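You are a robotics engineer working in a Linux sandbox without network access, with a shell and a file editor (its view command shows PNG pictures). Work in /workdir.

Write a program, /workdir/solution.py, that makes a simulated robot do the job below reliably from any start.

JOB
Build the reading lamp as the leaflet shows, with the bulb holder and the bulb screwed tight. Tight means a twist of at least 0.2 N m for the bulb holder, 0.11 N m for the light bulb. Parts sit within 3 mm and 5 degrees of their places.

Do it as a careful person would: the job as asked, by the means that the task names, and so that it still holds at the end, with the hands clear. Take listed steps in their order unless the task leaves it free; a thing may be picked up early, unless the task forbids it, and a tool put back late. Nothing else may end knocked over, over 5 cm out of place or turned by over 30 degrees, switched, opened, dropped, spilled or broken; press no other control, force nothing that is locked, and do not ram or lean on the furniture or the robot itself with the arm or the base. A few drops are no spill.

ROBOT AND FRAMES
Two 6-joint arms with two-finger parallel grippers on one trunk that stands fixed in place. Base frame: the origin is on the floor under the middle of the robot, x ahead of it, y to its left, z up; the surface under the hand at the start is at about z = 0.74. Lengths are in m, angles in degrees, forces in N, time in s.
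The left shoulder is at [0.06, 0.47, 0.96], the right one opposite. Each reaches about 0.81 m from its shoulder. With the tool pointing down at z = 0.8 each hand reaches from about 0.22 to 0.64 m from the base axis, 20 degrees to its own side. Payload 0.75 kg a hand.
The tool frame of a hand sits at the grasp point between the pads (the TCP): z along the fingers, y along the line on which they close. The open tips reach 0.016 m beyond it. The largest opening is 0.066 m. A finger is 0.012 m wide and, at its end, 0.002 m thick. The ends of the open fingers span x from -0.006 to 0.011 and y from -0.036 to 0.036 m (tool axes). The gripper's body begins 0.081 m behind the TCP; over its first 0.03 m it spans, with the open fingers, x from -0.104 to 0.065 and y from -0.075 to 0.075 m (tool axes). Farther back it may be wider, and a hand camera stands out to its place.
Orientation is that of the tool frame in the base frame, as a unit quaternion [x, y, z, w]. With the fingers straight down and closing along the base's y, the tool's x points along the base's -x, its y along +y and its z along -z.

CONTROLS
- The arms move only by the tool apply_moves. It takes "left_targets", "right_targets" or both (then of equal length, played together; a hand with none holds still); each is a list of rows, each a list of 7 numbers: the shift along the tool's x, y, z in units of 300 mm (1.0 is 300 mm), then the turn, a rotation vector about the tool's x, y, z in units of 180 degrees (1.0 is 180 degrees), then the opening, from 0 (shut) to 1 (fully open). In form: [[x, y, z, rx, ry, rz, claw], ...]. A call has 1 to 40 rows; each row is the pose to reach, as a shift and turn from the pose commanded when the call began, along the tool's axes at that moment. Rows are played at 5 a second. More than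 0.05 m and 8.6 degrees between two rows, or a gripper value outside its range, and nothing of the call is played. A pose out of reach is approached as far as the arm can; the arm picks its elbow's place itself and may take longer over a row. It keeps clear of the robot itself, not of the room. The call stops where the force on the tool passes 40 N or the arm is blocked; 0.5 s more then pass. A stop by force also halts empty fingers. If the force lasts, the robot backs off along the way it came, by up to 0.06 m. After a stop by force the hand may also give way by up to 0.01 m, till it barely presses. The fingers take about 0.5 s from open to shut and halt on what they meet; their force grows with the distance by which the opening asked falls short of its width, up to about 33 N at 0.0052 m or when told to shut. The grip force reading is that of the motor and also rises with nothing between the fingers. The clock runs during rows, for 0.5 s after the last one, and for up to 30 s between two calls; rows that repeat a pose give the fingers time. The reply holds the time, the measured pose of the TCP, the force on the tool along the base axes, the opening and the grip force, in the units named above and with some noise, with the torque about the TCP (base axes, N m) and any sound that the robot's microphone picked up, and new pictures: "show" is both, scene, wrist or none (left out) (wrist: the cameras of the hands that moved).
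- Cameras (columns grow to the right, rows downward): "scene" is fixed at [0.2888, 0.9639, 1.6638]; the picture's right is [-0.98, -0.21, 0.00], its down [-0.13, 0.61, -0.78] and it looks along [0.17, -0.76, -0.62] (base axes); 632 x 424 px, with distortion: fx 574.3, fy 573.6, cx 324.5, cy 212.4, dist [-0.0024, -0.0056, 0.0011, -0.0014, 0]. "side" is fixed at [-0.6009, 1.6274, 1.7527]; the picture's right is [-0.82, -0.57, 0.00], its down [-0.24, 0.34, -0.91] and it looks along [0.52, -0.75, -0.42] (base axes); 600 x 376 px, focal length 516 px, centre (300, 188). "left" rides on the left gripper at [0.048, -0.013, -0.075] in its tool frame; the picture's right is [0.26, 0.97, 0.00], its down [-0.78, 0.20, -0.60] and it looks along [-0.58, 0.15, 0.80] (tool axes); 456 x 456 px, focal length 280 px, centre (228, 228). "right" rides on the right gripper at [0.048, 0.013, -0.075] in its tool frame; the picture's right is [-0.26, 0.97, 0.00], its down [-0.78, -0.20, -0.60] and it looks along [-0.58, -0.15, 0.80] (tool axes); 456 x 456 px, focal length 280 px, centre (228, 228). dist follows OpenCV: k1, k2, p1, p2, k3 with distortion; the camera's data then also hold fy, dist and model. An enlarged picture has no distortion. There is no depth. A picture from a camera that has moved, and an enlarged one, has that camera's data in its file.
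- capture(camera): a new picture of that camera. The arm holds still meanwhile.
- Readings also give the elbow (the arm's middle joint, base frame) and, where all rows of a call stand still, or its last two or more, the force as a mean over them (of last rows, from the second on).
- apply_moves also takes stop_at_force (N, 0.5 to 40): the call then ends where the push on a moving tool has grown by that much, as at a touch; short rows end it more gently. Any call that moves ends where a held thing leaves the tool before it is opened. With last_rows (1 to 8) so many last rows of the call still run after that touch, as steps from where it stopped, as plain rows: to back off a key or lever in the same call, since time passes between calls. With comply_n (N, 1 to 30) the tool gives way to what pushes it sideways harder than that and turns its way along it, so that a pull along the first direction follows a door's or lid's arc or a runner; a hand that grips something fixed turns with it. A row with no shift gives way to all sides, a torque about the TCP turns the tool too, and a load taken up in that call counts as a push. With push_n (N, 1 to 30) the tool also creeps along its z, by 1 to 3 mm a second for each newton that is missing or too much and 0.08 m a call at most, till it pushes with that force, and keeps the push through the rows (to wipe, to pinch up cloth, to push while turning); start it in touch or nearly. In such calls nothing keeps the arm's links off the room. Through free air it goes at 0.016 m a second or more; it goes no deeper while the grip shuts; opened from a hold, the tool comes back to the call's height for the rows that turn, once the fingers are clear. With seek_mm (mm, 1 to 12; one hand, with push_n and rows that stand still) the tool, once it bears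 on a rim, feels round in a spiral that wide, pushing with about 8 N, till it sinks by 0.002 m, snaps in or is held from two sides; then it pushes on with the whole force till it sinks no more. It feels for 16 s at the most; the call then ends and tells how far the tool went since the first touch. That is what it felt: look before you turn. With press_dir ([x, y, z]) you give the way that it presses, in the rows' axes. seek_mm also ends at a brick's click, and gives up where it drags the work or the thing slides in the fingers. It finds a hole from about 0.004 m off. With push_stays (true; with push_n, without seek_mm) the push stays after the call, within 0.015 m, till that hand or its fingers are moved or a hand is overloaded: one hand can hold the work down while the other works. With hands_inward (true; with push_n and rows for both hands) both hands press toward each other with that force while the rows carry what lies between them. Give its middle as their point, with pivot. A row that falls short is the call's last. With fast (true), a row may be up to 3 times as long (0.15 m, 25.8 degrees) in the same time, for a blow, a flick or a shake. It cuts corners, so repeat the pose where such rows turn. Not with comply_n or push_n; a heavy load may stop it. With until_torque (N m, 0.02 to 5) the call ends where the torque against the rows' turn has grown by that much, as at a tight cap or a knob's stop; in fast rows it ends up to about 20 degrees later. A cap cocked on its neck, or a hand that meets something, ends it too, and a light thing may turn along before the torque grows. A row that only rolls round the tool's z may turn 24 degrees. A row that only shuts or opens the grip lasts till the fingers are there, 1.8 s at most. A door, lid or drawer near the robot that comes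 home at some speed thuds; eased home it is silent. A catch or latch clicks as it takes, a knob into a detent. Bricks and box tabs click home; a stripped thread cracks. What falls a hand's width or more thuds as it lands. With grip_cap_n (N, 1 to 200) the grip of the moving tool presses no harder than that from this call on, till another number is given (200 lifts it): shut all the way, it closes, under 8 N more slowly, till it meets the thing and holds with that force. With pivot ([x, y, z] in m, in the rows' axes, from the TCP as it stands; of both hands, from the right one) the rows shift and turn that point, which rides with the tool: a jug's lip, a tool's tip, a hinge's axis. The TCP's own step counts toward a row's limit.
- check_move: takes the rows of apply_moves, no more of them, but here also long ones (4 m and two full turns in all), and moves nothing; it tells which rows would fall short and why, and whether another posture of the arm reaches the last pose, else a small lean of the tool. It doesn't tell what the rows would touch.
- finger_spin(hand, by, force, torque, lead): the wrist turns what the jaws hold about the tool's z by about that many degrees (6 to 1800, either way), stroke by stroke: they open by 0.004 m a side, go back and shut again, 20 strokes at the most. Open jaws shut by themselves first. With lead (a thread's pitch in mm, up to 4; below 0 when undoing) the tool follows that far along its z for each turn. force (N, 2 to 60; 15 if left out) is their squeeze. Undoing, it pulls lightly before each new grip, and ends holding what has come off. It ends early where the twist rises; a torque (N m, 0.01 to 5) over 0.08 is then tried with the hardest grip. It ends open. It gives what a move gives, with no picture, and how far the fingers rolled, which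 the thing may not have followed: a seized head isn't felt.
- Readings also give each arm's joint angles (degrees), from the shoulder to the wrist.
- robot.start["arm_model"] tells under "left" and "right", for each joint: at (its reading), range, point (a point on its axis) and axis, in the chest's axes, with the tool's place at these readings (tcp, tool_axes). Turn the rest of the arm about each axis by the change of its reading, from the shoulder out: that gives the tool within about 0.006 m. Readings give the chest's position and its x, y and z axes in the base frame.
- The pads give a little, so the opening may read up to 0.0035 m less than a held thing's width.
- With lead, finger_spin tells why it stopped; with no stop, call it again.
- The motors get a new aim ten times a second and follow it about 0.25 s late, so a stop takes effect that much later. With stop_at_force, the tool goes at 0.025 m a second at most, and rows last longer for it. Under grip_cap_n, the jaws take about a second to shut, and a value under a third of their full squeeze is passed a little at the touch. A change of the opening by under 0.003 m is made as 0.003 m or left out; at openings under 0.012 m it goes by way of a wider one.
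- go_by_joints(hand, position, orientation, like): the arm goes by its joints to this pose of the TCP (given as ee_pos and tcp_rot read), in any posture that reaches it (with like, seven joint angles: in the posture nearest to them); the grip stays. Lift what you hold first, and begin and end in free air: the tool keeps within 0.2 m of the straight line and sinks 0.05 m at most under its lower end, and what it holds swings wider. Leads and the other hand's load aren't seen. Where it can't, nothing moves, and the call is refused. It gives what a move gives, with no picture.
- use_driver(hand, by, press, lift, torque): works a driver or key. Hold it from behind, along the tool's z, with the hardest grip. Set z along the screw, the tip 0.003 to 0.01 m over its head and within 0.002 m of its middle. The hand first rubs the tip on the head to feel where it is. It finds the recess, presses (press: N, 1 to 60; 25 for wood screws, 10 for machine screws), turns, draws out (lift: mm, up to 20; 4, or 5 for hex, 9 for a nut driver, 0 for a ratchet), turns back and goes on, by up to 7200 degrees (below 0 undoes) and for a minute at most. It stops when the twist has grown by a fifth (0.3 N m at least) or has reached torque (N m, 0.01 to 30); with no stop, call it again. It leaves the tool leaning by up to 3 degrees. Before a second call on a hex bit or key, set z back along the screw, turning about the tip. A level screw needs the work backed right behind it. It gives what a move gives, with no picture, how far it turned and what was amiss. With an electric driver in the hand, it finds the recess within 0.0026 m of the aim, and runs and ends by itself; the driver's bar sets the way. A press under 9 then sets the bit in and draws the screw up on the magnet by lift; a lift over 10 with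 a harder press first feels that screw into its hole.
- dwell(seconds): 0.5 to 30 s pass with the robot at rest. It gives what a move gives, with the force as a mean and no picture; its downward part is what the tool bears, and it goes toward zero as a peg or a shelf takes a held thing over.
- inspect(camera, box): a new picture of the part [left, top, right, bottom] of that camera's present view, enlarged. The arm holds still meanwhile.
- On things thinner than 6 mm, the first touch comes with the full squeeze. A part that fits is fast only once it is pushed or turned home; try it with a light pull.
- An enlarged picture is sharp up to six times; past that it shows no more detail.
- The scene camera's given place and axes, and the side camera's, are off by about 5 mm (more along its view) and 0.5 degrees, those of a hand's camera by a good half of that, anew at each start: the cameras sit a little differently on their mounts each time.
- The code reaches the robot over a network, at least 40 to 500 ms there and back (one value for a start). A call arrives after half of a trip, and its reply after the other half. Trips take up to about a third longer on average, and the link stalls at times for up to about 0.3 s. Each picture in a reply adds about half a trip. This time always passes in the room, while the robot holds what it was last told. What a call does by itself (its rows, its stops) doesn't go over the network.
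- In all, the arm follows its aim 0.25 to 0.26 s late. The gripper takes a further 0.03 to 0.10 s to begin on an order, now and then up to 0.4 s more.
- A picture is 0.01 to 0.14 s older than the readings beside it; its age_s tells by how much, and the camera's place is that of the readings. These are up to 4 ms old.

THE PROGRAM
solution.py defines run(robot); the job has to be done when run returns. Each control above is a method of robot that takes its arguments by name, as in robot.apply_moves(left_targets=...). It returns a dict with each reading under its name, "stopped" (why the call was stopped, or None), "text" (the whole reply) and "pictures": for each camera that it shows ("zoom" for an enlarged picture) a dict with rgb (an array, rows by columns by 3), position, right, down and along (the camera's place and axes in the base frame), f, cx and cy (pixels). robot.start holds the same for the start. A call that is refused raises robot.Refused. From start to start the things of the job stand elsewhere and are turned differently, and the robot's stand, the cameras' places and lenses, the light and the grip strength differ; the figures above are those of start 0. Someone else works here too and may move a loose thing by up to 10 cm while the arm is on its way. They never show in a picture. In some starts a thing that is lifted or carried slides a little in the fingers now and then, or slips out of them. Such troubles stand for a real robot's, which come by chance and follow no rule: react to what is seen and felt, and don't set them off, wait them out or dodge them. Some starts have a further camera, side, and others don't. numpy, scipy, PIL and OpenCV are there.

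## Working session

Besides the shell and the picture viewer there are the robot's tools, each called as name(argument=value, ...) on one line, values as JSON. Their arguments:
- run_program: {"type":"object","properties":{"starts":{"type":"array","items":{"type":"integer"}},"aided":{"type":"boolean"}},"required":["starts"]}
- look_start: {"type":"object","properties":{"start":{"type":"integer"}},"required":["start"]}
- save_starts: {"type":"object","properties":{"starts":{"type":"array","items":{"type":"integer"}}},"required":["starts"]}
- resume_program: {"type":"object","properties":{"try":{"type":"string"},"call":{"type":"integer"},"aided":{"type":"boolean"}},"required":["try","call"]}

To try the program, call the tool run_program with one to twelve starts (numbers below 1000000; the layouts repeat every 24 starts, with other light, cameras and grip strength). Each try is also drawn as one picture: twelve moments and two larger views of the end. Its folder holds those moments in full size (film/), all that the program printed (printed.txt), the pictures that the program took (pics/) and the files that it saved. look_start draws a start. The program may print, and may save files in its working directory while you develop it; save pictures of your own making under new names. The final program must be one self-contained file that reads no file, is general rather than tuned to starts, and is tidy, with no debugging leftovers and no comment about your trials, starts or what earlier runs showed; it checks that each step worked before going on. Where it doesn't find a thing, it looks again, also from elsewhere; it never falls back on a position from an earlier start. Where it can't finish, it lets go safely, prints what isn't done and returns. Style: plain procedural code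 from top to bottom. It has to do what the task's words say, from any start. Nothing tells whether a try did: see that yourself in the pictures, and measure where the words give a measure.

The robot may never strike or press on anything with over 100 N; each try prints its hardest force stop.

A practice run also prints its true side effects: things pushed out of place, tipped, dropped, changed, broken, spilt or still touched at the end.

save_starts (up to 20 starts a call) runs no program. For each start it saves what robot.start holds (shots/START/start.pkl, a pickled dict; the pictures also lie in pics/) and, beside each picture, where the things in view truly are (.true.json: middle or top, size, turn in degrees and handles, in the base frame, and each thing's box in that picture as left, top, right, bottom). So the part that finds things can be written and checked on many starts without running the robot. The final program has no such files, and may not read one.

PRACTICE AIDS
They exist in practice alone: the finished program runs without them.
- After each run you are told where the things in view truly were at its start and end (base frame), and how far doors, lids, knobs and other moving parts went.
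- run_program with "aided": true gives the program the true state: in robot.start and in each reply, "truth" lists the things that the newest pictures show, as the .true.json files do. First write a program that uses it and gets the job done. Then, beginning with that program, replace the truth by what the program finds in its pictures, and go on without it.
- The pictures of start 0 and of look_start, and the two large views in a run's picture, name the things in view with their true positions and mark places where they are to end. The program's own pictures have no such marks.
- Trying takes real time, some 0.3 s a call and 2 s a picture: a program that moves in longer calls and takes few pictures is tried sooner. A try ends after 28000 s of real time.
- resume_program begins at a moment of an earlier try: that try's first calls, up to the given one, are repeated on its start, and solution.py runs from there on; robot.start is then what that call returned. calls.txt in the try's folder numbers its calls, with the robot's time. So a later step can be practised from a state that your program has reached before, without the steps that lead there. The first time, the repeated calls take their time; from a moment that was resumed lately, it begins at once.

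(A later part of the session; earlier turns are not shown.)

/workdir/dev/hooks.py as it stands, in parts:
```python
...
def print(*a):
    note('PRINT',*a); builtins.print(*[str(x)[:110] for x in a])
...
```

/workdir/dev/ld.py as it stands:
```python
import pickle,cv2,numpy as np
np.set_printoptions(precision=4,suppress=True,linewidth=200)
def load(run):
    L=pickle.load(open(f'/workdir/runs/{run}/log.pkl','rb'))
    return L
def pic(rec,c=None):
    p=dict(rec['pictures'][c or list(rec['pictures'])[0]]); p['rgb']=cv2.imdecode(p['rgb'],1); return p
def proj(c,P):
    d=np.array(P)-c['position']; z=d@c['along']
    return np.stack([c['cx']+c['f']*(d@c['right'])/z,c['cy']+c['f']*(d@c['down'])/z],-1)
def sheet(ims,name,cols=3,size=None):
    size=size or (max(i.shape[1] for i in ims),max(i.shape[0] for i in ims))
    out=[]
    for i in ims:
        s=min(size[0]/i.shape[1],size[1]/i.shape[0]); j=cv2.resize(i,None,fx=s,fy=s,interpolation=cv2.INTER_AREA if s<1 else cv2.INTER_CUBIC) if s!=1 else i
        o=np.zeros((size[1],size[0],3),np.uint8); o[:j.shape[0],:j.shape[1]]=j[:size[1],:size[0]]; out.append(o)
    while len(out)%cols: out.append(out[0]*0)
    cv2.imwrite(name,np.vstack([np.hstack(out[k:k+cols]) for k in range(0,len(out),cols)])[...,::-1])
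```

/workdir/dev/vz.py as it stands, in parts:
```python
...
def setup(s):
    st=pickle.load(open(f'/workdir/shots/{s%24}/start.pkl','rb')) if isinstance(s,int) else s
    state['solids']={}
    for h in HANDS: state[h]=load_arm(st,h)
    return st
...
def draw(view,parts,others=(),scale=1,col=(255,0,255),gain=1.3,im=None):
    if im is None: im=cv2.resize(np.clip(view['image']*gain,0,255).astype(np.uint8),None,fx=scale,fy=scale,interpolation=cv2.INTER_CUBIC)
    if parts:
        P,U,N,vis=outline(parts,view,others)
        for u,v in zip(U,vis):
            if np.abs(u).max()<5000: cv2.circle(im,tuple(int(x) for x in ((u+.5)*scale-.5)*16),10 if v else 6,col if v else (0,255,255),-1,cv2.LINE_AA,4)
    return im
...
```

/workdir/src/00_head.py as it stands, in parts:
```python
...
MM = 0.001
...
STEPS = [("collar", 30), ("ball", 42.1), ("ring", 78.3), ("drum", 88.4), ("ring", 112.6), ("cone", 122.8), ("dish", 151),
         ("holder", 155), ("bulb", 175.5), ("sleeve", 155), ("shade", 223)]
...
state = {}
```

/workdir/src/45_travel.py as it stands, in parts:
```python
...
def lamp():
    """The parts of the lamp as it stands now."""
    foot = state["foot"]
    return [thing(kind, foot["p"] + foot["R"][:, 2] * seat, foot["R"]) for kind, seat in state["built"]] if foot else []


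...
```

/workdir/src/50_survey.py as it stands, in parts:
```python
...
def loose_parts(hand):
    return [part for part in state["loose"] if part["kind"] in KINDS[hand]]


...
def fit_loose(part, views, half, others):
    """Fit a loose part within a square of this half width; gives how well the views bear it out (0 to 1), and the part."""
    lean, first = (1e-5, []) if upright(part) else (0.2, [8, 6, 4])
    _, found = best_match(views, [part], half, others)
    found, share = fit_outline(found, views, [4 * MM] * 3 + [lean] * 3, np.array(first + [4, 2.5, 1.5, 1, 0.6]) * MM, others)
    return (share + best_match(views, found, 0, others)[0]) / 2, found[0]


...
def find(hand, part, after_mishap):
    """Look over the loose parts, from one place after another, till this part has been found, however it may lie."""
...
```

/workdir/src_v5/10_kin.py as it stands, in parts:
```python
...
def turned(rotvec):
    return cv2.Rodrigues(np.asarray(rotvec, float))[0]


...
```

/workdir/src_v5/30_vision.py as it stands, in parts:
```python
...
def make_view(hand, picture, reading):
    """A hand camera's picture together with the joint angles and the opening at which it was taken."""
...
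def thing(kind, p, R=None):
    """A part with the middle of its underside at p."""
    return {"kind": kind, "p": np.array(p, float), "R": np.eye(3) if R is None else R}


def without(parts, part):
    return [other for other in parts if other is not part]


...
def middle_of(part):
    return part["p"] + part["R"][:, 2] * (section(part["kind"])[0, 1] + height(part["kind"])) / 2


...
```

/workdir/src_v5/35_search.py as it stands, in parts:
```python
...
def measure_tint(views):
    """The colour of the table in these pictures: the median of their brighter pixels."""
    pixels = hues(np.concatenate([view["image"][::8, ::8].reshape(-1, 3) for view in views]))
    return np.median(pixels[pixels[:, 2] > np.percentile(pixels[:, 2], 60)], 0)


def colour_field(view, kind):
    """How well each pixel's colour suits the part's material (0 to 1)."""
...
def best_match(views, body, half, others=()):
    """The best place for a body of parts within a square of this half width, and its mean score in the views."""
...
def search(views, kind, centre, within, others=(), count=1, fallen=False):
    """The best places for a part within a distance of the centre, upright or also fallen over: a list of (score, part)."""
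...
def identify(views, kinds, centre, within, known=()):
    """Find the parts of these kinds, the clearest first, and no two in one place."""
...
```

```bash
cd /workdir; sed -n '/===== holder/,$p' runs/043_start112/notes.txt | cut -c1-230 | head -90
```

```text
  #320 ===== holder
  #326 refit holder 0.5469 [ 0.5276 -0.3908  0.7472] [-0.0005 -0.0004  0.0012] [ 0. -0.  1.]
  #328 refit holder 0.6041 [ 0.5275 -0.3908  0.7472] [-0.0001  0.0001  0.    ] [ 0. -0.  1.]
  #336 held holder 0.7097 [-0.0014 -0.0002  0.0001] tilt [-0.0632  0.5705] 0.025
  #338 [stopped] go_by_joints stopped (right hand): the held thing left the tool; the commanded pose is now the measured one
  #338 PRINT Looking again, as the right arm stopped (right hand): the held thing left the tool; the commanded pose is now the measured one.
  #338 MISHAP holder held 0.0 [ 0.3943 -0.1573  0.9595] t 662.8
  #341 TRUE {'name': 'bulb holder', 'centre': [0.386, -0.03, 0.753], 'yaw': -138.0, 'tilt': 90, 'foot_top_z': [0.739, 0.767]}
  #341 TRUE {'name': 'lamp foot', 'centre': [0.293, -0.086, 0.823], 'yaw': -39.0, 'tilt': 0, 'foot_top_z': [0.74, 0.907]}
  #344 found bulb [ 0.463  -0.3959  0.75  ] [ 0.2961 -0.152   0.75  ]
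  #344 lost 0.5654 [ 0.5866 -0.2401  0.757 ] [-0.1736  0.9848  0.    ]
  #350 studied holder [(0.19, array([ 0.08, -0.97, -0.24])), (0.18, array([ 0.08, -0.97, -0.24])), (0.18, array([ 0.31, -0.94, -0.12])), (0.17, array([0.99, 0.09, 0.07]))] 0.0823
  #350 lost 0.4818 [0.3623 0.0378 0.757 ] [ 0.9397 -0.342   0.    ]
  #356 studied holder [(0.1, array([ 0.11, -0.95, -0.29])), (0.09, array([ 0.7, -0.7, -0.1])), (0.09, array([0.68, 0.7 , 0.22])), (0.08, array([0.68, 0.7 , 0.22]))] 0.0513
  #356 lost 0.2849 [ 0.5609 -0.2214  0.757 ] [-0.766  -0.6428  0.    ]
  #359 lost 0.5282 [ 0.628  -0.4078  0.757 ] [-0.766  -0.6428  0.    ]
  #365 studied holder [(0.2, array([ 0.07, -0.99, -0.09])), (0.2, array([-0.05,  1.  ,  0.01])), (0.18, array([-0.02, -1.  ,  0.04])), (0.18, array([ 0.03,  1.  , -0.08]))] 0.08
  #365 lost 0.4341 [ 0.5386 -0.104   0.757 ] [ 0.5   -0.866  0.   ]
  #371 studied holder [(0.1, array([-0.83,  0.36, -0.42])), (0.09, array([-0.18, -0.98, -0.12])), (0.09, array([-0.32, -0.94, -0.14])), (0.08, array([-0.76, -0.61, -0.22]))] 0.0542
  #371 lost 0.4301 [ 0.5814 -0.0647  0.757 ] [ 0.5   -0.866  0.   ]
  #377 studied holder [(0.1, array([-0.61,  0.78, -0.14])), (0.09, array([-0.58,  0.81, -0.08])), (0.07, array([ 0.86,  0.5 , -0.08])), (0.07, array([ 0.56, -0.82,  0.05]))] 0.0547
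  #380 found bulb [ 0.2961 -0.152   0.75  ] [ 0.3854 -0.0734  0.75  ]
  #380 lost 0.6394 [ 0.5169 -0.0888  0.757 ] [-0.1736 -0.9848  0.    ]
  #386 studied holder [(0.09, array([ 0.32, -0.93, -0.16])), (0.09, array([ 0.7 , -0.71, -0.06])), (0.09, array([-0.57,  0.81, -0.13])), (0.09, array([-0.88, -0.4 , -0.26]))] 0.0419
  #386 lost 0.5873 [ 0.3641 -0.3274  0.757 ] [0.9397 0.342  0.    ]
  #392 studied holder [(0.17, array([-0.03,  0.99, -0.15])), (0.16, array([-0.13,  0.97, -0.2 ])), (0.15, array([ 0.07, -1.  ,  0.01])), (0.14, array([-0.97, -0.09, -0.21]))] 0.1004
  #392 lost 0.3118 [ 0.3687 -0.287   0.757 ] [-0.1736 -0.9848  0.    ]
  #398 studied holder [(0.15, array([-0.11,  0.99,  0.07])), (0.14, array([-0.06,  1.  , -0.07])), (0.12, array([-0.93, -0.24, -0.29])), (0.12, array([ 0.91,  0.39, -0.09]))] 0.0806
  #401 lost 0.4568 [ 0.5808 -0.2885  0.757 ] [0.5   0.866 0.   ]
  #407 studied holder [(0.21, array([-0.91,  0.42, -0.02])), (0.19, array([-0.41,  0.9 , -0.16])), (0.18, array([-1.  , -0.03,  0.09])), (0.17, array([ 0.92, -0.39, -0.07]))] 0.1106
  #407 lost 0.4011 [ 0.6808 -0.276   0.757 ] [0.5   0.866 0.   ]
  #413 studied holder [(0.21, array([-0.19,  0.98,  0.1 ])), (0.18, array([ 0.97,  0.12, -0.22])), (0.17, array([-0.92, -0.27,  0.27])), (0.16, array([-0.41, -0.83, -0.37]))] 0.1381
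  #413 lost 0.3636 [ 0.629  -0.2367  0.757 ] [0.5   0.866 0.   ]
  #419 studied holder [(0.25, array([-0.04,  1.  , -0.  ])), (0.23, array([-0.08,  1.  , -0.03])), (0.23, array([ 0.06, -1.  ,  0.  ])), (0.22, array([ 0.07, -1.  ,  0.01]))] 0.0915
  #422 lost 0.3512 [0.5108 0.0279 0.757 ] [0.5   0.866 0.   ]
  #428 studied holder [(0.1, array([-0.73,  0.69, -0.04])), (0.08, array([ 0.7 ,  0.71, -0.1 ])), (0.07, array([ 0.74,  0.67, -0.03])), (0.07, array([ 0.73, -0.68,  0.03]))] 0.0542
  #428 lost 0.3291 [ 0.4891 -0.0399  0.757 ] [0.9397 0.342  0.    ]
  #434 studied holder [(0.08, array([-0.74,  0.66, -0.11])), (0.07, array([-0.66,  0.75, -0.02])), (0.06, array([ 0.2 , -0.98, -0.03])), (0.05, array([-0.99, -0.15,  0.02]))] 0.045
  #434 lost 0.3172 [ 0.3733 -0.0212  0.757 ] [ 0.5   -0.866  0.   ]
  #440 studied holder [(0.46, array([-0.67,  0.74, -0.07])), (0.46, array([-0.67,  0.74, -0.07])), (0.43, array([ 0.67, -0.74,  0.05])), (0.43, array([ 0.67, -0.74,  0.05]))] 0.098
  #444 refit holder 0.6915 [ 0.3937 -0.0423  0.7537] [ 0.0004  0.001  -0.002 ] [-0.6825  0.7307  0.0173]
  #446 refit holder 0.6278 [ 0.3933 -0.0432  0.7532] [-0.0004 -0.0009 -0.0006] [-0.6659  0.7438  0.0569]
  #455 held holder 0.4473 [-0.0041 -0.0047  0.0004] tilt [-32.4872  46.7861] 0.0246
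  #455 upright 83.8988 58 [[ 37.  30. 115.   0. -23.   0.]
 [ 37.  52.  63.   0.  65.   0.]]
  #456 PRINT Looking again, as the robot refused a move (it found no way there; nothing moved).
  #456 MISHAP holder held 0.0246 [ 0.3775 -0.025   0.9305] t 903.0
  #458 TRUE {'name': 'bulb holder', 'centre': [0.385, -0.032, 0.921], 'yaw': -150.0, 'tilt': 90, 'foot_top_z': [0.905, 0.937]}
  #458 TRUE {'name': 'lamp foot', 'centre': [0.293, -0.086, 0.823], 'yaw': -39.0, 'tilt': 0, 'foot_top_z': [0.74, 0.907]}
  #463 lamp found [ 0.2893 -0.0883  0.7386]
  #466 lamp found [ 0.2891 -0.0875  0.7386]
  #468 upright 83.8988 58 [[ 37.  30. 115.   0. -23.   0.]
 [ 37.  52.  63.   0.  65.   0.]]
  #476 held holder 0.4791 [-0.0162 -0.0149  0.0188] tilt [41.8369 35.0083] 0.0244
  #476 PRINT Looking again, as the holder has swung in the fingers.
  #476 MISHAP holder held 0.0244 [ 0.4893 -0.1516  0.7941] t 943.7
  #478 TRUE {'name': 'bulb holder', 'centre': [0.487, -0.155, 0.922], 'yaw': 110.0, 'tilt': 94, 'foot_top_z': [0.905, 0.939]}
  #478 TRUE {'name': 'lamp foot', 'centre': [0.293, -0.086, 0.823], 'yaw': -39.0, 'tilt': 0, 'foot_top_z': [0.74, 0.907]}
  #490 lamp found [ 0.2892 -0.0879  0.739 ]
  #493 lamp found [ 0.2895 -0.0877  0.7386]
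  #498 found bulb [ 0.3854 -0.0734  0.75  ] [ 0.3614 -0.0396  0.75  ]
  #498 lost 0.5283 [ 0.4102 -0.0255  0.757 ] [-0.766   0.6428  0.    ]
  #504 studied holder [(0.55, array([-0.67,  0.74,  0.01])), (0.55, array([-0.67,  0.74,  0.01])), (0.54, array([ 0.66, -0.75, -0.  ])), (0.54, array([ 0.66, -0.75, -0.  ]))] 0.1728
  #507 refit holder 0.6358 [ 0.4091 -0.027   0.7549] [ 0.     -0.0004  0.0015] [-0.6672  0.7439  0.0388]
  #509 refit holder 0.6259 [ 0.4084 -0.0276  0.7527] [-0.0007 -0.0006 -0.0021] [-0.6409  0.7652  0.06  ]
  #515 held holder 0.6329 [-0.0004 -0.0018  0.0009] tilt [-38.7332  42.1687] 0.0248
  #515 upright 87.9313 58 [[ 37.  30. 115.   0. -23.  -0.]
 [ 37.  51.  64.   0.  64.  -0.]]
  #516 PRINT Looking again, as the robot refused a move (it found no way there; nothing moved).
  #516 MISHAP holder held 0.0248 [ 0.3941 -0.0092  0.9309] t 1032.8
  #517 TRUE {'name': 'bulb holder', 'centre': [0.402, -0.014, 0.918], 'yaw': -137.0, 'tilt': 91, 'foot_top_z': [0.902, 0.935]}
  #517 TRUE {'name': 'lamp foot', 'centre': [0.293, -0.086, 0.823], 'yaw': -39.0, 'tilt': 0, 'foot_top_z': [0.74, 0.907]}
  #522 lamp found [ 0.2891 -0.088   0.7388]
  #525 lamp found [ 0.2893 -0.0877  0.7386]
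  #527 upright 87.9313 58 [[ 37.  30. 115.   0. -23.  -0.]
 [ 37.  51.  64.   0.  64.  -0.]]
  #535 held holder 0.5015 [-0.0123 -0.011   0.0105] tilt [35.4214 26.6426] 0.0248
  #535 PRINT Looking again, as the holder has swung in the fingers.
  #535 MISHAP holder held 0.0248 [ 0.4912 -0.1497  0.8021] t 1071.8
  #537 TRUE {'name': 'bulb holder', 'centre': [0.491, -0.151, 0.929], 'yaw': 137.0, 'tilt': 132, 'foot_top_z': [0.906, 0.952]}
  #537 TRUE {'name': 'lamp foot', 'centre': [0.293, -0.086, 0.823], 'yaw': -39.0, 'tilt': 0, 'foot_top_z': [0.74, 0.907]}
  #542 lamp found [ 0.2894 -0.0877  0.7388]
  #545 lamp found [ 0.2892 -0.0877  0.7385]
  #547 upright 50.7557 50.7557 [[ 37.  29. 110.   0. -11.   0.]
 [ 37.  54.  59.   0.  66.   0.]]
  #555 held holder 0.6031 [-0.0065 -0.0052  0.006 ] tilt [13.0235 10.391 ] 0.0246
  #555 PRINT Looking again, as the holder has swung in the fingers.
  #555 MISHAP holder held 0.0246 [ 0.5001 -0.1427  0.7988] t 1115.6
  #557 TRUE {'name': 'bulb holder', 'centre': [0.501, -0.143, 0.93], 'yaw': 141.0, 'tilt': 164, 'foot_top_z': [0.909, 0.95]}
  #557 TRUE {'name': 'lamp foot', 'centre': [0.293, -0.086, 0.823], 'yaw': -39.0, 'tilt': 0, 'foot_top_z': [0.74, 0.907]}
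```

```bash
cd /workdir; grep -B8 -A14 "PRINT" runs/043_start122/notes.txt | cut -c1-230; grep -B4 -A12 "PRINT" runs/043_start113/notes.txt | cut -c1-200 | tail -42
```

```text
  #416 regrip 0.6932 [ 0.2876 -0.0838  0.8976] [-0.0012  0.      0.0007] [-0.5973 -0.0158]
  #437 stroke [ 0.03  0.02  0.04  0.05 -0.01 -0.01  0.01 -0.01 -0.04  0.   -0.06 -0.06 -0.01 -0.03 -0.03 -0.01] 0.0 [ 0.0015 -0.0001 -0.0005]
  #442 regrip 0.7342 [ 0.2869 -0.084   0.8966] [-0.0005 -0.0003  0.0003] [-0.5705 -0.1265]
  #461 stroke [ 0.04 -0.02  0.04  0.01  0.01  0.03 -0.04 -0.05 -0.03 -0.05 -0.05 -0.01 -0.01  0.02  0.01  0.04] 0.0 [-0.      0.0005 -0.0005]
  #466 regrip 0.7012 [ 0.2847 -0.0838  0.8957] [-0.0021  0.0003  0.0004] [-0.2781  0.1891]
  #485 stroke [ 0.05 -0.02 -0.01  0.03 -0.01  0.02  0.02 -0.01  0.   -0.03 -0.03 -0.01  0.   -0.04 -0.04  0.  ] 0.0 [ 0.0008  0.0002 -0.0005]
  #490 regrip 0.7181 [ 0.2834 -0.0838  0.8947] [-0.0011 -0.0001  0.0002] [-0.6088  0.0396]
  #508 [stopped] apply_moves stopped in row 2 (right hand): the force on the tool passed its limit at 40 N (the readings are from after the stop); the commanded pose is now the measured one
  #508 PRINT Looking again, as the right arm stopped in row 2 (right hand): the force on the tool passed its limit at 40 N (the readings are from after the stop); the commanded pose is now the measured one.
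  #508 MISHAP holder held 0.0246 [ 0.285  -0.0832  0.9298] t 1030.3
  #512 TRUE {'name': 'bulb holder', 'centre': [0.287, -0.085, 0.912], 'yaw': 75.0, 'tilt': 0, 'foot_top_z': [0.895, 0.929]}
  #512 TRUE {'name': 'lamp foot', 'centre': [0.287, -0.085, 0.823], 'yaw': -62.0, 'tilt': 0, 'foot_top_z': [0.74, 0.907]}
  #515 lamp found [ 0.2829 -0.0842  0.7376]
  #518 lamp found [ 0.2829 -0.0833  0.7372]
  #518 on lamp holder 0.7326 [-0.0002  0.0001  0.0002] [-0.2517 -0.0933]
  #110 refit collar 0.8149 [0.5394 0.1839 0.7452] [-0.0002  0.0007  0.0001] [-0.  0.  1.]
  #117 held collar 0.6887 [-0.0001  0.      0.0002] tilt [0.208  0.0125] 0.051
  #121 held collar 0.8084 [0.0005 0.0003 0.0001] tilt [ 0.1231 -1.1314] 0.051
  #121 lamp [0.9417764544487, 0.9427606463432312] [ 0.0005 -0.0023 -0.0031]
  #123 held collar 0.7757 [-0.0005  0.0002  0.0001] tilt [ 0.7514 -0.5766] 0.051
  #123 lamp 0.7129 [ 0.2895 -0.0893  0.9046] [ 0.0365 -0.0747]
--
  #297 ===== dish
  #303 refit dish 0.5704 [ 0.4487 -0.3118  0.7461] [-0.0006 -0.0001  0.0001] [-0. -0.  1.]
  #305 refit dish 0.5707 [ 0.4487 -0.3121  0.746 ] [-0.     -0.0003 -0.0001] [-0. -0.  1.]
  #313 [stopped] apply_moves stopped in row 6 (right hand): the held thing left the tool; the commanded pose is now the measured one
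  #313 PRINT Looking again, as the right arm stopped in row 6 (right hand): the held thing left the tool; the commanded pose is now the measured one.
  #313 MISHAP dish held 0.0 [ 0.4474 -0.3124  0.7986] t 630.3
  #317 TRUE {'name': 'brass dish', 'centre': [0.453, -0.315, 0.753], 'yaw': 4.0, 'tilt': 0, 'foot_top_z': [0.746, 0.76]}
  #317 TRUE {'name': 'lamp foot', 'centre': [0.293, -0.089, 0.823], 'yaw': -31.0, 'tilt': 0, 'foot_top_z': [0.74, 0.907]}
  #320 lost 0.6681 [ 0.4496 -0.3124  0.746 ] [0. 0. 1.]
  #326 studied dish [(0.62, array([-0., -0.,  1.]))] 0.6174
  #329 refit dish 0.5746 [ 0.4502 -0.3121  0.7462] [-0.0002  0.     -0.0007] [-0. -0.  1.]
  #331 refit dish 0.5661 [ 0.4504 -0.3122  0.7465] [ 0.0002 -0.0001  0.0002] [-0. -0.  1.]
  #343 held dish 0.4303 [ 0.0005  0.0003 -0.0002] tilt [ 0.0628 -0.4642] 0.058
  #347 held dish 0.5507 [ 0.0007 -0.0005  0.0003] tilt [0.7883 0.6635] 0.058
  #347 lamp [0.741187334060669, 0.7350849509239197] [ 0.0012  0.0026 -0.001 ]
  #349 held dish 0.4719 [-0.0001  0.0002 -0.0001] tilt [0.1265 0.2299] 0.058
  #349 lamp 0.4419 [ 0.2895 -0.086   0.9053] [0.0072 0.0831]
--
  #356 down 0.001 -0.0001
  #360 on lamp dish 0.5958 [0.0001 0.0002 0.0004] [-0.318  -0.2652]
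  #360 ===== holder
  #366 refit holder 0.3664 [ 0.5301 -0.4076  0.7468] [ 0.     -0.0004  0.0008] [-0. -0.  1.]
  #366 PRINT Looking again, as the holder is no longer where it was seen.
  #366 MISHAP holder empty 0.0661 [ 0.5291 -0.4065  0.9077] t 718.7
  #370 TRUE {'name': 'bulb holder', 'centre': [0.532, -0.41, 0.763], 'yaw': 3.0, 'tilt': 0, 'foot_top_z': [0.746, 0.78]}
  #370 TRUE {'name': 'lamp foot', 'centre': [0.293, -0.089, 0.823], 'yaw': -31.0, 'tilt': 0, 'foot_top_z': [0.74, 0.907]}
  #373 lost 0.5457 [ 0.6323 -0.5969  0.757 ] [0.5   0.866 0.   ]
  #379 studied holder [(0.09, array([ 0.92, -0.2 , -0.34])), (0.08, array([-0.66, -0.75, -0.06])), (0.08, array([ 0.97, -0.05, -0.25])), (0.07, array([ 0.47,  0.86, -0.2 ]))] 0.0588
  #379 lost 0.4441 [ 0.5438 -0.4114  0.757 ] [-0.1736  0.9848  0.    ]
  #385 studied holder [(0.56, array([0., 0., 1.])), (0.22, array([ 0.1 , -0.99,  0.06])), (0.21, array([-0.63, -0.75, -0.19])), (0.21, array([ 0.52, -0.85, -0.11]))] 0.5594
  #388 refit holder 0.5663 [ 0.5298 -0.4068  0.747 ] [-0.0004  0.0002  0.0006] [ 0. -0.  1.]
  #390 refit holder 0.6116 [ 0.5296 -0.4069  0.7468] [-0.0002 -0.0001 -0.0002] [ 0. -0.  1.]
  #396 held holder 0.7401 [ 0.0005 -0.0009  0.0002] tilt [-0.2523  0.5445] 0.0249
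  #400 held holder 0.7085 [ 0.0006 -0.0004 -0.    ] tilt [1.3132 0.5144] 0.0249
  #400 lamp [0.6493951678276062, 0.6402864456176758] [0.0011 0.0006 0.0007]
```

```bash
cd /workdir; ls runs/043_start112/pics | grep png | tail -75 | tr '\n' ' '; cat dev/e29.py
```

```text
341_zoom.png 344_zoom.png 355_right.png 358_right.png 361_zoom.png 364_zoom.png 372_zoom.png 377_scene.png 380_right.png 383_zoom.png 386_zoom.png 389_zoom.png 392_zoom.png 396_right.png 399_zoom.png 402_zoom.png 405_zoom.png 408_zoom.png 411_zoom.png 415_zoom.png 418_right.png 421_zoom.png 424_zoom.png 427_zoom.png 430_zoom.png 434_zoom.png 437_zoom.png 440_right.png 443_zoom.png 446_zoom.png 449_zoom.png 452_zoom.png 455_zoom.png 459_zoom.png 462_right.png 465_zoom.png 468_zoom.png 471_zoom.png 474_zoom.png 477_zoom.png 481_zoom.png 485_zoom.png 487_zoom.png 496_zoom.png 500_scene.png 505_left.png 508_left.png 518_zoom.png 520_scene.png 532_left.png 535_left.png 540_right.png 544_zoom.png 547_zoom.png 550_zoom.png 552_zoom.png 558_zoom.png 561_scene.png 566_left.png 569_left.png 579_zoom.png 581_scene.png 586_left.png 589_left.png 599_zoom.png 601_scene.png 603_scene.png 608_left.png 611_left.png 621_zoom.png 625_right.png 627_zoom.png 629_zoom.png 646_zoom.png 669_zoom.png # drop the next part on purpose once, then let the job's own loop recover
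_pick=pick; DROPS={'bulb':[(-0.006,0.002)]}; LAST='bulb'
def pick(hand,part):
    _pick(hand,part); note('lean',lean_of(hand),grip_point(state[hand]['held'])); tell(part['kind'])
    if DROPS.get(part['kind']):
        dx,dy=DROPS[part['kind']].pop(); glide(hand,tool(hand)[0]+[dx,dy,0.07]); set_opening(hand,FULL_OPEN); call('dwell',seconds=2); tell(part['kind'])
        raise Trouble('dropped for practice')
_su=set_upright
def set_upright(hand):
    _su(hand); note('lean',lean_of(hand),grip_point(state[hand]['held']),opening(hand)); tell(state[hand]['held']['kind'])
class Done(Exception): pass
_ap=add_part
def add_part(hand,kind,seat):
    _ap(hand,kind,seat); tell(kind,'rod')
    if kind==LAST: raise Done()
def run(robot):
    try:
        dev_begin(robot); build()
    except Done: pass
    except Exception: traceback.print_exc()
    finally: dump()
```

```bash
cd /workdir/dev; python3 - <<'E'
from ld import *
P='/workdir/runs/043_start112/pics/'
sheet([cv2.imread(P+n+'.png')[...,::-1] for n in ['377_scene','380_right','418_right','440_right','462_right','477_zoom','481_zoom','485_zoom','487_zoom','496_zoom','518_zoom','579_zoom']],'a.png',4,(440,440))
E
```

```text
(no output)
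```

View /workdir/dev/a.png

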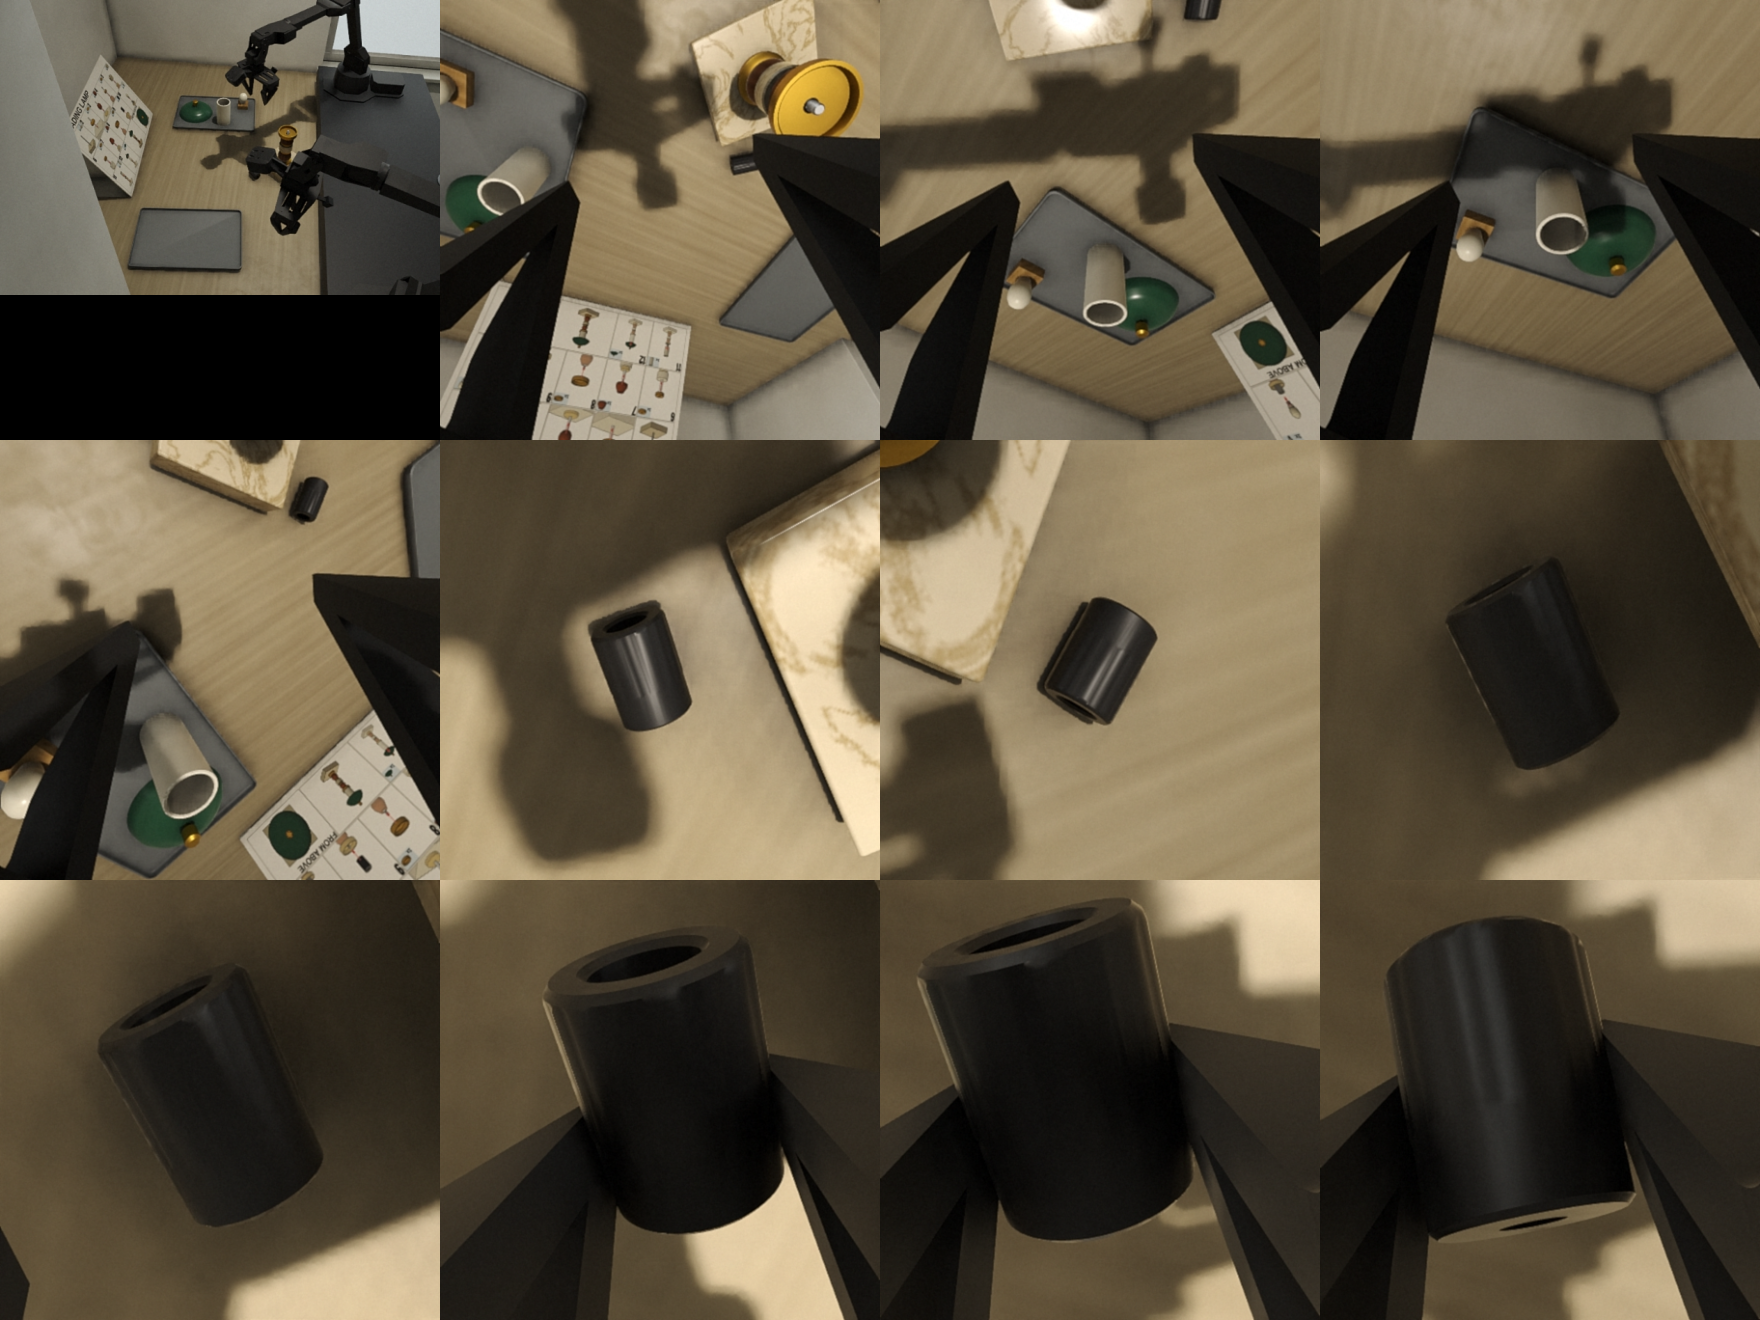

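```bash
cd /workdir/dev; cat ../runs/043_start112/pics/380_right.json; echo; grep -h " found " ../runs/04[13]*/notes.txt | grep -v lamp | cut -c1-120; cat > t54.py <<'E'
# match score and fit quality of the loose parts in the wide views taken by find()
from vz import *
import collections,glob
R=collections.defaultdict(list)
for run in sys.argv[1:]:
    f='/workdir/runs/'+run
    L={r['n']:r for r in load(run)}; state['solids']={}
    for l in open(f+'/notes.txt'):
        w=l.split()
        if w[1]=='=====':
            n=int(w[0][1:])+1
            while L[n]['tag']!='capture': n+=1
            r=L[n]; h=r['args']['camera']; state.update(pickle.loads(pickle.dumps(L[n]['state']))); state['reading']=r
            v=make_view(h,pic(r),r)
            for part in loose_parts(h):
                o=without(state['loose'],part)
                s=best_match([v],[part],4*MM,o)[0]
                if s>0: R[part['kind']].append((s,fit_loose(part,[v],4*MM,o)[0]))
for k,v in R.items(): print(k,len(v),np.percentile(v,[0,5,25,50],axis=0).T.round(2).tolist())
E
timeout 560 python3 t54.py 041_start10{0,1,2,3,4,6,7,8,9} 041_start11{0,1} 043_start11{4,8}
```

```text
{"position": [0.2979, -0.205, 1.1053], "right": [-0.4706, 0.8824, 0.0058], "down": [0.7124, 0.3759, 0.5926], "along": [0.5208, 0.283, -0.8054], "f": 279.8, "cx": 228.0, "cy": 228.0, "age_s": 0.038}
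  #138 found ring [0.4704 0.1751 0.746 ] [0.5587 0.2064 0.746 ]
  #135 found ring [0.4789 0.1804 0.746 ] [0.5503 0.2304 0.746 ]
  #179 found drum [0.6591 0.2093 0.746 ] [0.6548 0.273  0.746 ]
  #344 found bulb [ 0.463  -0.3959  0.75  ] [ 0.2961 -0.152   0.75  ]
  #380 found bulb [ 0.2961 -0.152   0.75  ] [ 0.3854 -0.0734  0.75  ]
  #456 PRINT Looking again, as the robot refused a move (it found no way there; nothing moved).
  #498 found bulb [ 0.3854 -0.0734  0.75  ] [ 0.3614 -0.0396  0.75  ]
  #516 PRINT Looking again, as the robot refused a move (it found no way there; nothing moved).
  #310 found cone [0.4463 0.2854 0.7453] [0.4748 0.2211 0.746 ]
  #103 found collar [0.5465 0.1958 0.7443] [0.4965 0.2375 0.746 ]
  #233 found ring [0.5792 0.2906 0.746 ] [0.522  0.2424 0.746 ]
  #229 found ring [0.4523 0.1916 0.7457] [0.5148 0.1737 0.746 ]
  #172 found ring [0.5565 0.2713 0.7447] [0.5029 0.2606 0.746 ]
ring 104 [[0.64, 0.75, 0.79, 0.86], [0.66, 0.74, 0.78, 0.8]]
collar 13 [[0.75, 0.75, 0.76, 0.77], [0.74, 0.75, 0.79, 0.84]]
drum 52 [[0.74, 0.75, 0.78, 0.79], [0.72, 0.72, 0.75, 0.77]]
cone 78 [[0.44, 0.51, 0.62, 0.76], [0.59, 0.61, 0.73, 0.82]]
ball 26 [[0.51, 0.52, 0.56, 0.58], [0.52, 0.55, 0.62, 0.63]]
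bulb 39 [[0.67, 0.7, 0.84, 0.88], [0.77, 0.78, 0.87, 0.92]]
dish 13 [[0.61, 0.61, 0.64, 0.65], [0.69, 0.7, 0.71, 0.72]]
sleeve 52 [[0.47, 0.5, 0.58, 0.63], [0.6, 0.61, 0.65, 0.7]]
holder 26 [[0.38, 0.41, 0.46, 0.59], [0.49, 0.49, 0.54, 0.65]]
shade 65 [[0.55, 0.59, 0.61, 0.63], [0.63, 0.64, 0.69, 0.72]]
```

```bash
cd /workdir/dev; head -8 ../runs/043_start112/notes.txt | cut -c1-260; cat > t55.py <<'E'
from vz import *
import json,re
st=pickle.load(open('/workdir/shots/%d/start.pkl'%(112%24),'rb')); setup(st)
l=[l for l in open('/workdir/runs/043_start112/notes.txt') if l.split()[1]=='right'][-1]
x=[float(a) for a in re.findall(r'-?\d+\.?\d*',l)][3:18]
state['right']['errors']=np.r_[np.radians(x[:6]),x[6:]]
def view(name,roll=0,op=.066):
    P='/workdir/runs/043_start112/pics/'+name; p={k:np.array(v) for k,v in json.load(open(P+'.json')).items()}; p['rgb']=cv2.imread(P+'.png')[...,::-1].copy()
    for k in ('f','cx','cy'): p[k]=float(p[k])
    return make_view('right',p,{'right_joint angles':[50,5,0,81,0,94,roll],'right_gripper_width':op})
if __name__=='__main__':
  V=[view(n) for n in ('380_right','418_right','440_right','462_right')]
  state['right']['tint']=measure_tint(V)
  state.update(foot=thing('rod',[.2893,-.0883,.7386],turned([0,0,np.radians(-39)])),built=[('rod',0),('slab',0)]+[(k,s*MM) for k,s in STEPS[:7]])
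  ims=[]
  for v in V:
    b=thing('bulb',[.463,-.3959,.75]); print('bulb',best_match([v],[b],4*MM)[0])
    F=identify([v],['bulb'],np.array([.394,-.157,.77]),.27,lamp()[:1]); print([(f['p'],fit_loose(f,[v],4*MM,lamp())[0]) for f in F])
    C=search([v],'holder',np.array([.394,-.157,.77]),.2,lamp(),4,True)
    for s,g in C: print('   ',round(s,2),middle_of(g),g['R'][:,2].round(2),round(fit_loose(g,[v],4*MM,lamp())[0],2))
    im=draw(v,lamp()+[b],scale=2)
    for s,g in C: im=draw(v,[g],scale=2,im=im,col=(0,255,0))
    ims+=[im,cv2.cvtColor(cv2.resize((colour_field(v,'holder')*255).astype(np.uint8),None,fx=2,fy=2),cv2.COLOR_GRAY2RGB)]
  sheet(ims,'a.png',4,(480,480))
E
python3 t55.py
```

```text
  #28 left [0.1752 0.3368] [ 0.02  0.18 -0.09 -3.15 -0.78  1.18] [-0.0004  0.0023  0.0002 -0.0013  0.0016 -0.0019 -0.     -0.0003 -0.0004] 6
  #28 left [0.1738 0.3405] [-0.    0.18 -0.08 -3.15 -0.78  1.18] [-0.0004  0.0023  0.0001 -0.0013  0.0017 -0.0019 -0.     -0.0003 -0.0004] 6
  #54 right [0.1913 0.3595] [ 0.   -0.61  0.63 -0.38  0.3  -0.19] [-0.004  -0.0005  0.0026 -0.0006  0.0014  0.0008  0.0015 -0.0006  0.0004] 5
  #54 right [0.1925 0.3594] [ 0.   -0.61  0.63 -0.38  0.3  -0.19] [-0.004  -0.0005  0.0026 -0.0006  0.0014  0.0008  0.0015 -0.0007  0.0004] 5
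  #59 lamp found [ 0.5519 -0.0669  0.7394]
  #62 lamp found [ 0.5518 -0.0671  0.7406]
  #66 lamp [0.8632076978683472, 0.8632076978683472] [0.002  0.001  0.0011]
  #76 lamp found [ 0.2904 -0.0864  0.7374]
bulb 0.195905532951417
[(array([ 0.2976, -0.1516,  0.75  ]), 0.3483140064106617)]
    0.55 [ 0.5797 -0.2249  0.757 ] [-0.17  0.98  0.  ] 0.0
    0.48 [0.3797 0.0323 0.757 ] [ 0.94 -0.34  0.  ] 0.0
    0.3 [0.3708 0.0144 0.757 ] [ 0.94 -0.34  0.  ] 0.0
    0.29 [ 0.5476 -0.232   0.757 ] [-0.77 -0.64  0.  ] 0.0
bulb 0.42484904706755083
[(array([ 0.3869, -0.0731,  0.75  ]), 0.320994980773045)]
    0.62 [ 0.5101 -0.1052  0.757 ] [-0.17 -0.98  0.  ] 0.0
    0.56 [ 0.3797 -0.3213  0.757 ] [0.94 0.34 0.  ] 0.0
    0.21 [ 0.5172 -0.082   0.757 ] [-0.77  0.64  0.  ] 0.0
    0.21 [ 0.369  -0.2999  0.757 ] [ 0.94 -0.34  0.  ] 0.0
bulb 0.5024762217634767
[(array([ 0.4583, -0.1802,  0.75  ]), 0.2478878037714421)]
    0.48 [ 0.569  -0.2749  0.757 ] [-0.77 -0.64  0.  ] 0.52
    0.35 [ 0.4261 -0.307   0.757 ] [-1.  0.  0.] 0.3
    0.33 [ 0.4065 -0.3802  0.757 ] [-0.77  0.64  0.  ] 0.0
    0.29 [ 0.4244 -0.282   0.757 ] [-1.  0.  0.] 0.32
bulb 0.0
[(array([ 0.3511, -0.2838,  0.75  ]), 0.27878341457296274)]
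    0.39 [ 0.5136 -0.3266  0.757 ] [ 0.94 -0.34  0.  ] 0.4
    0.39 [ 0.3797 -0.0374  0.757 ] [-0.77  0.64  0.  ] 0.47
    0.32 [ 0.4208 -0.2659  0.757 ] [-0.17  0.98  0.  ] 0.38
    0.32 [0.5119 0.018  0.757 ] [ 0.94 -0.34  0.  ] 0.0
```

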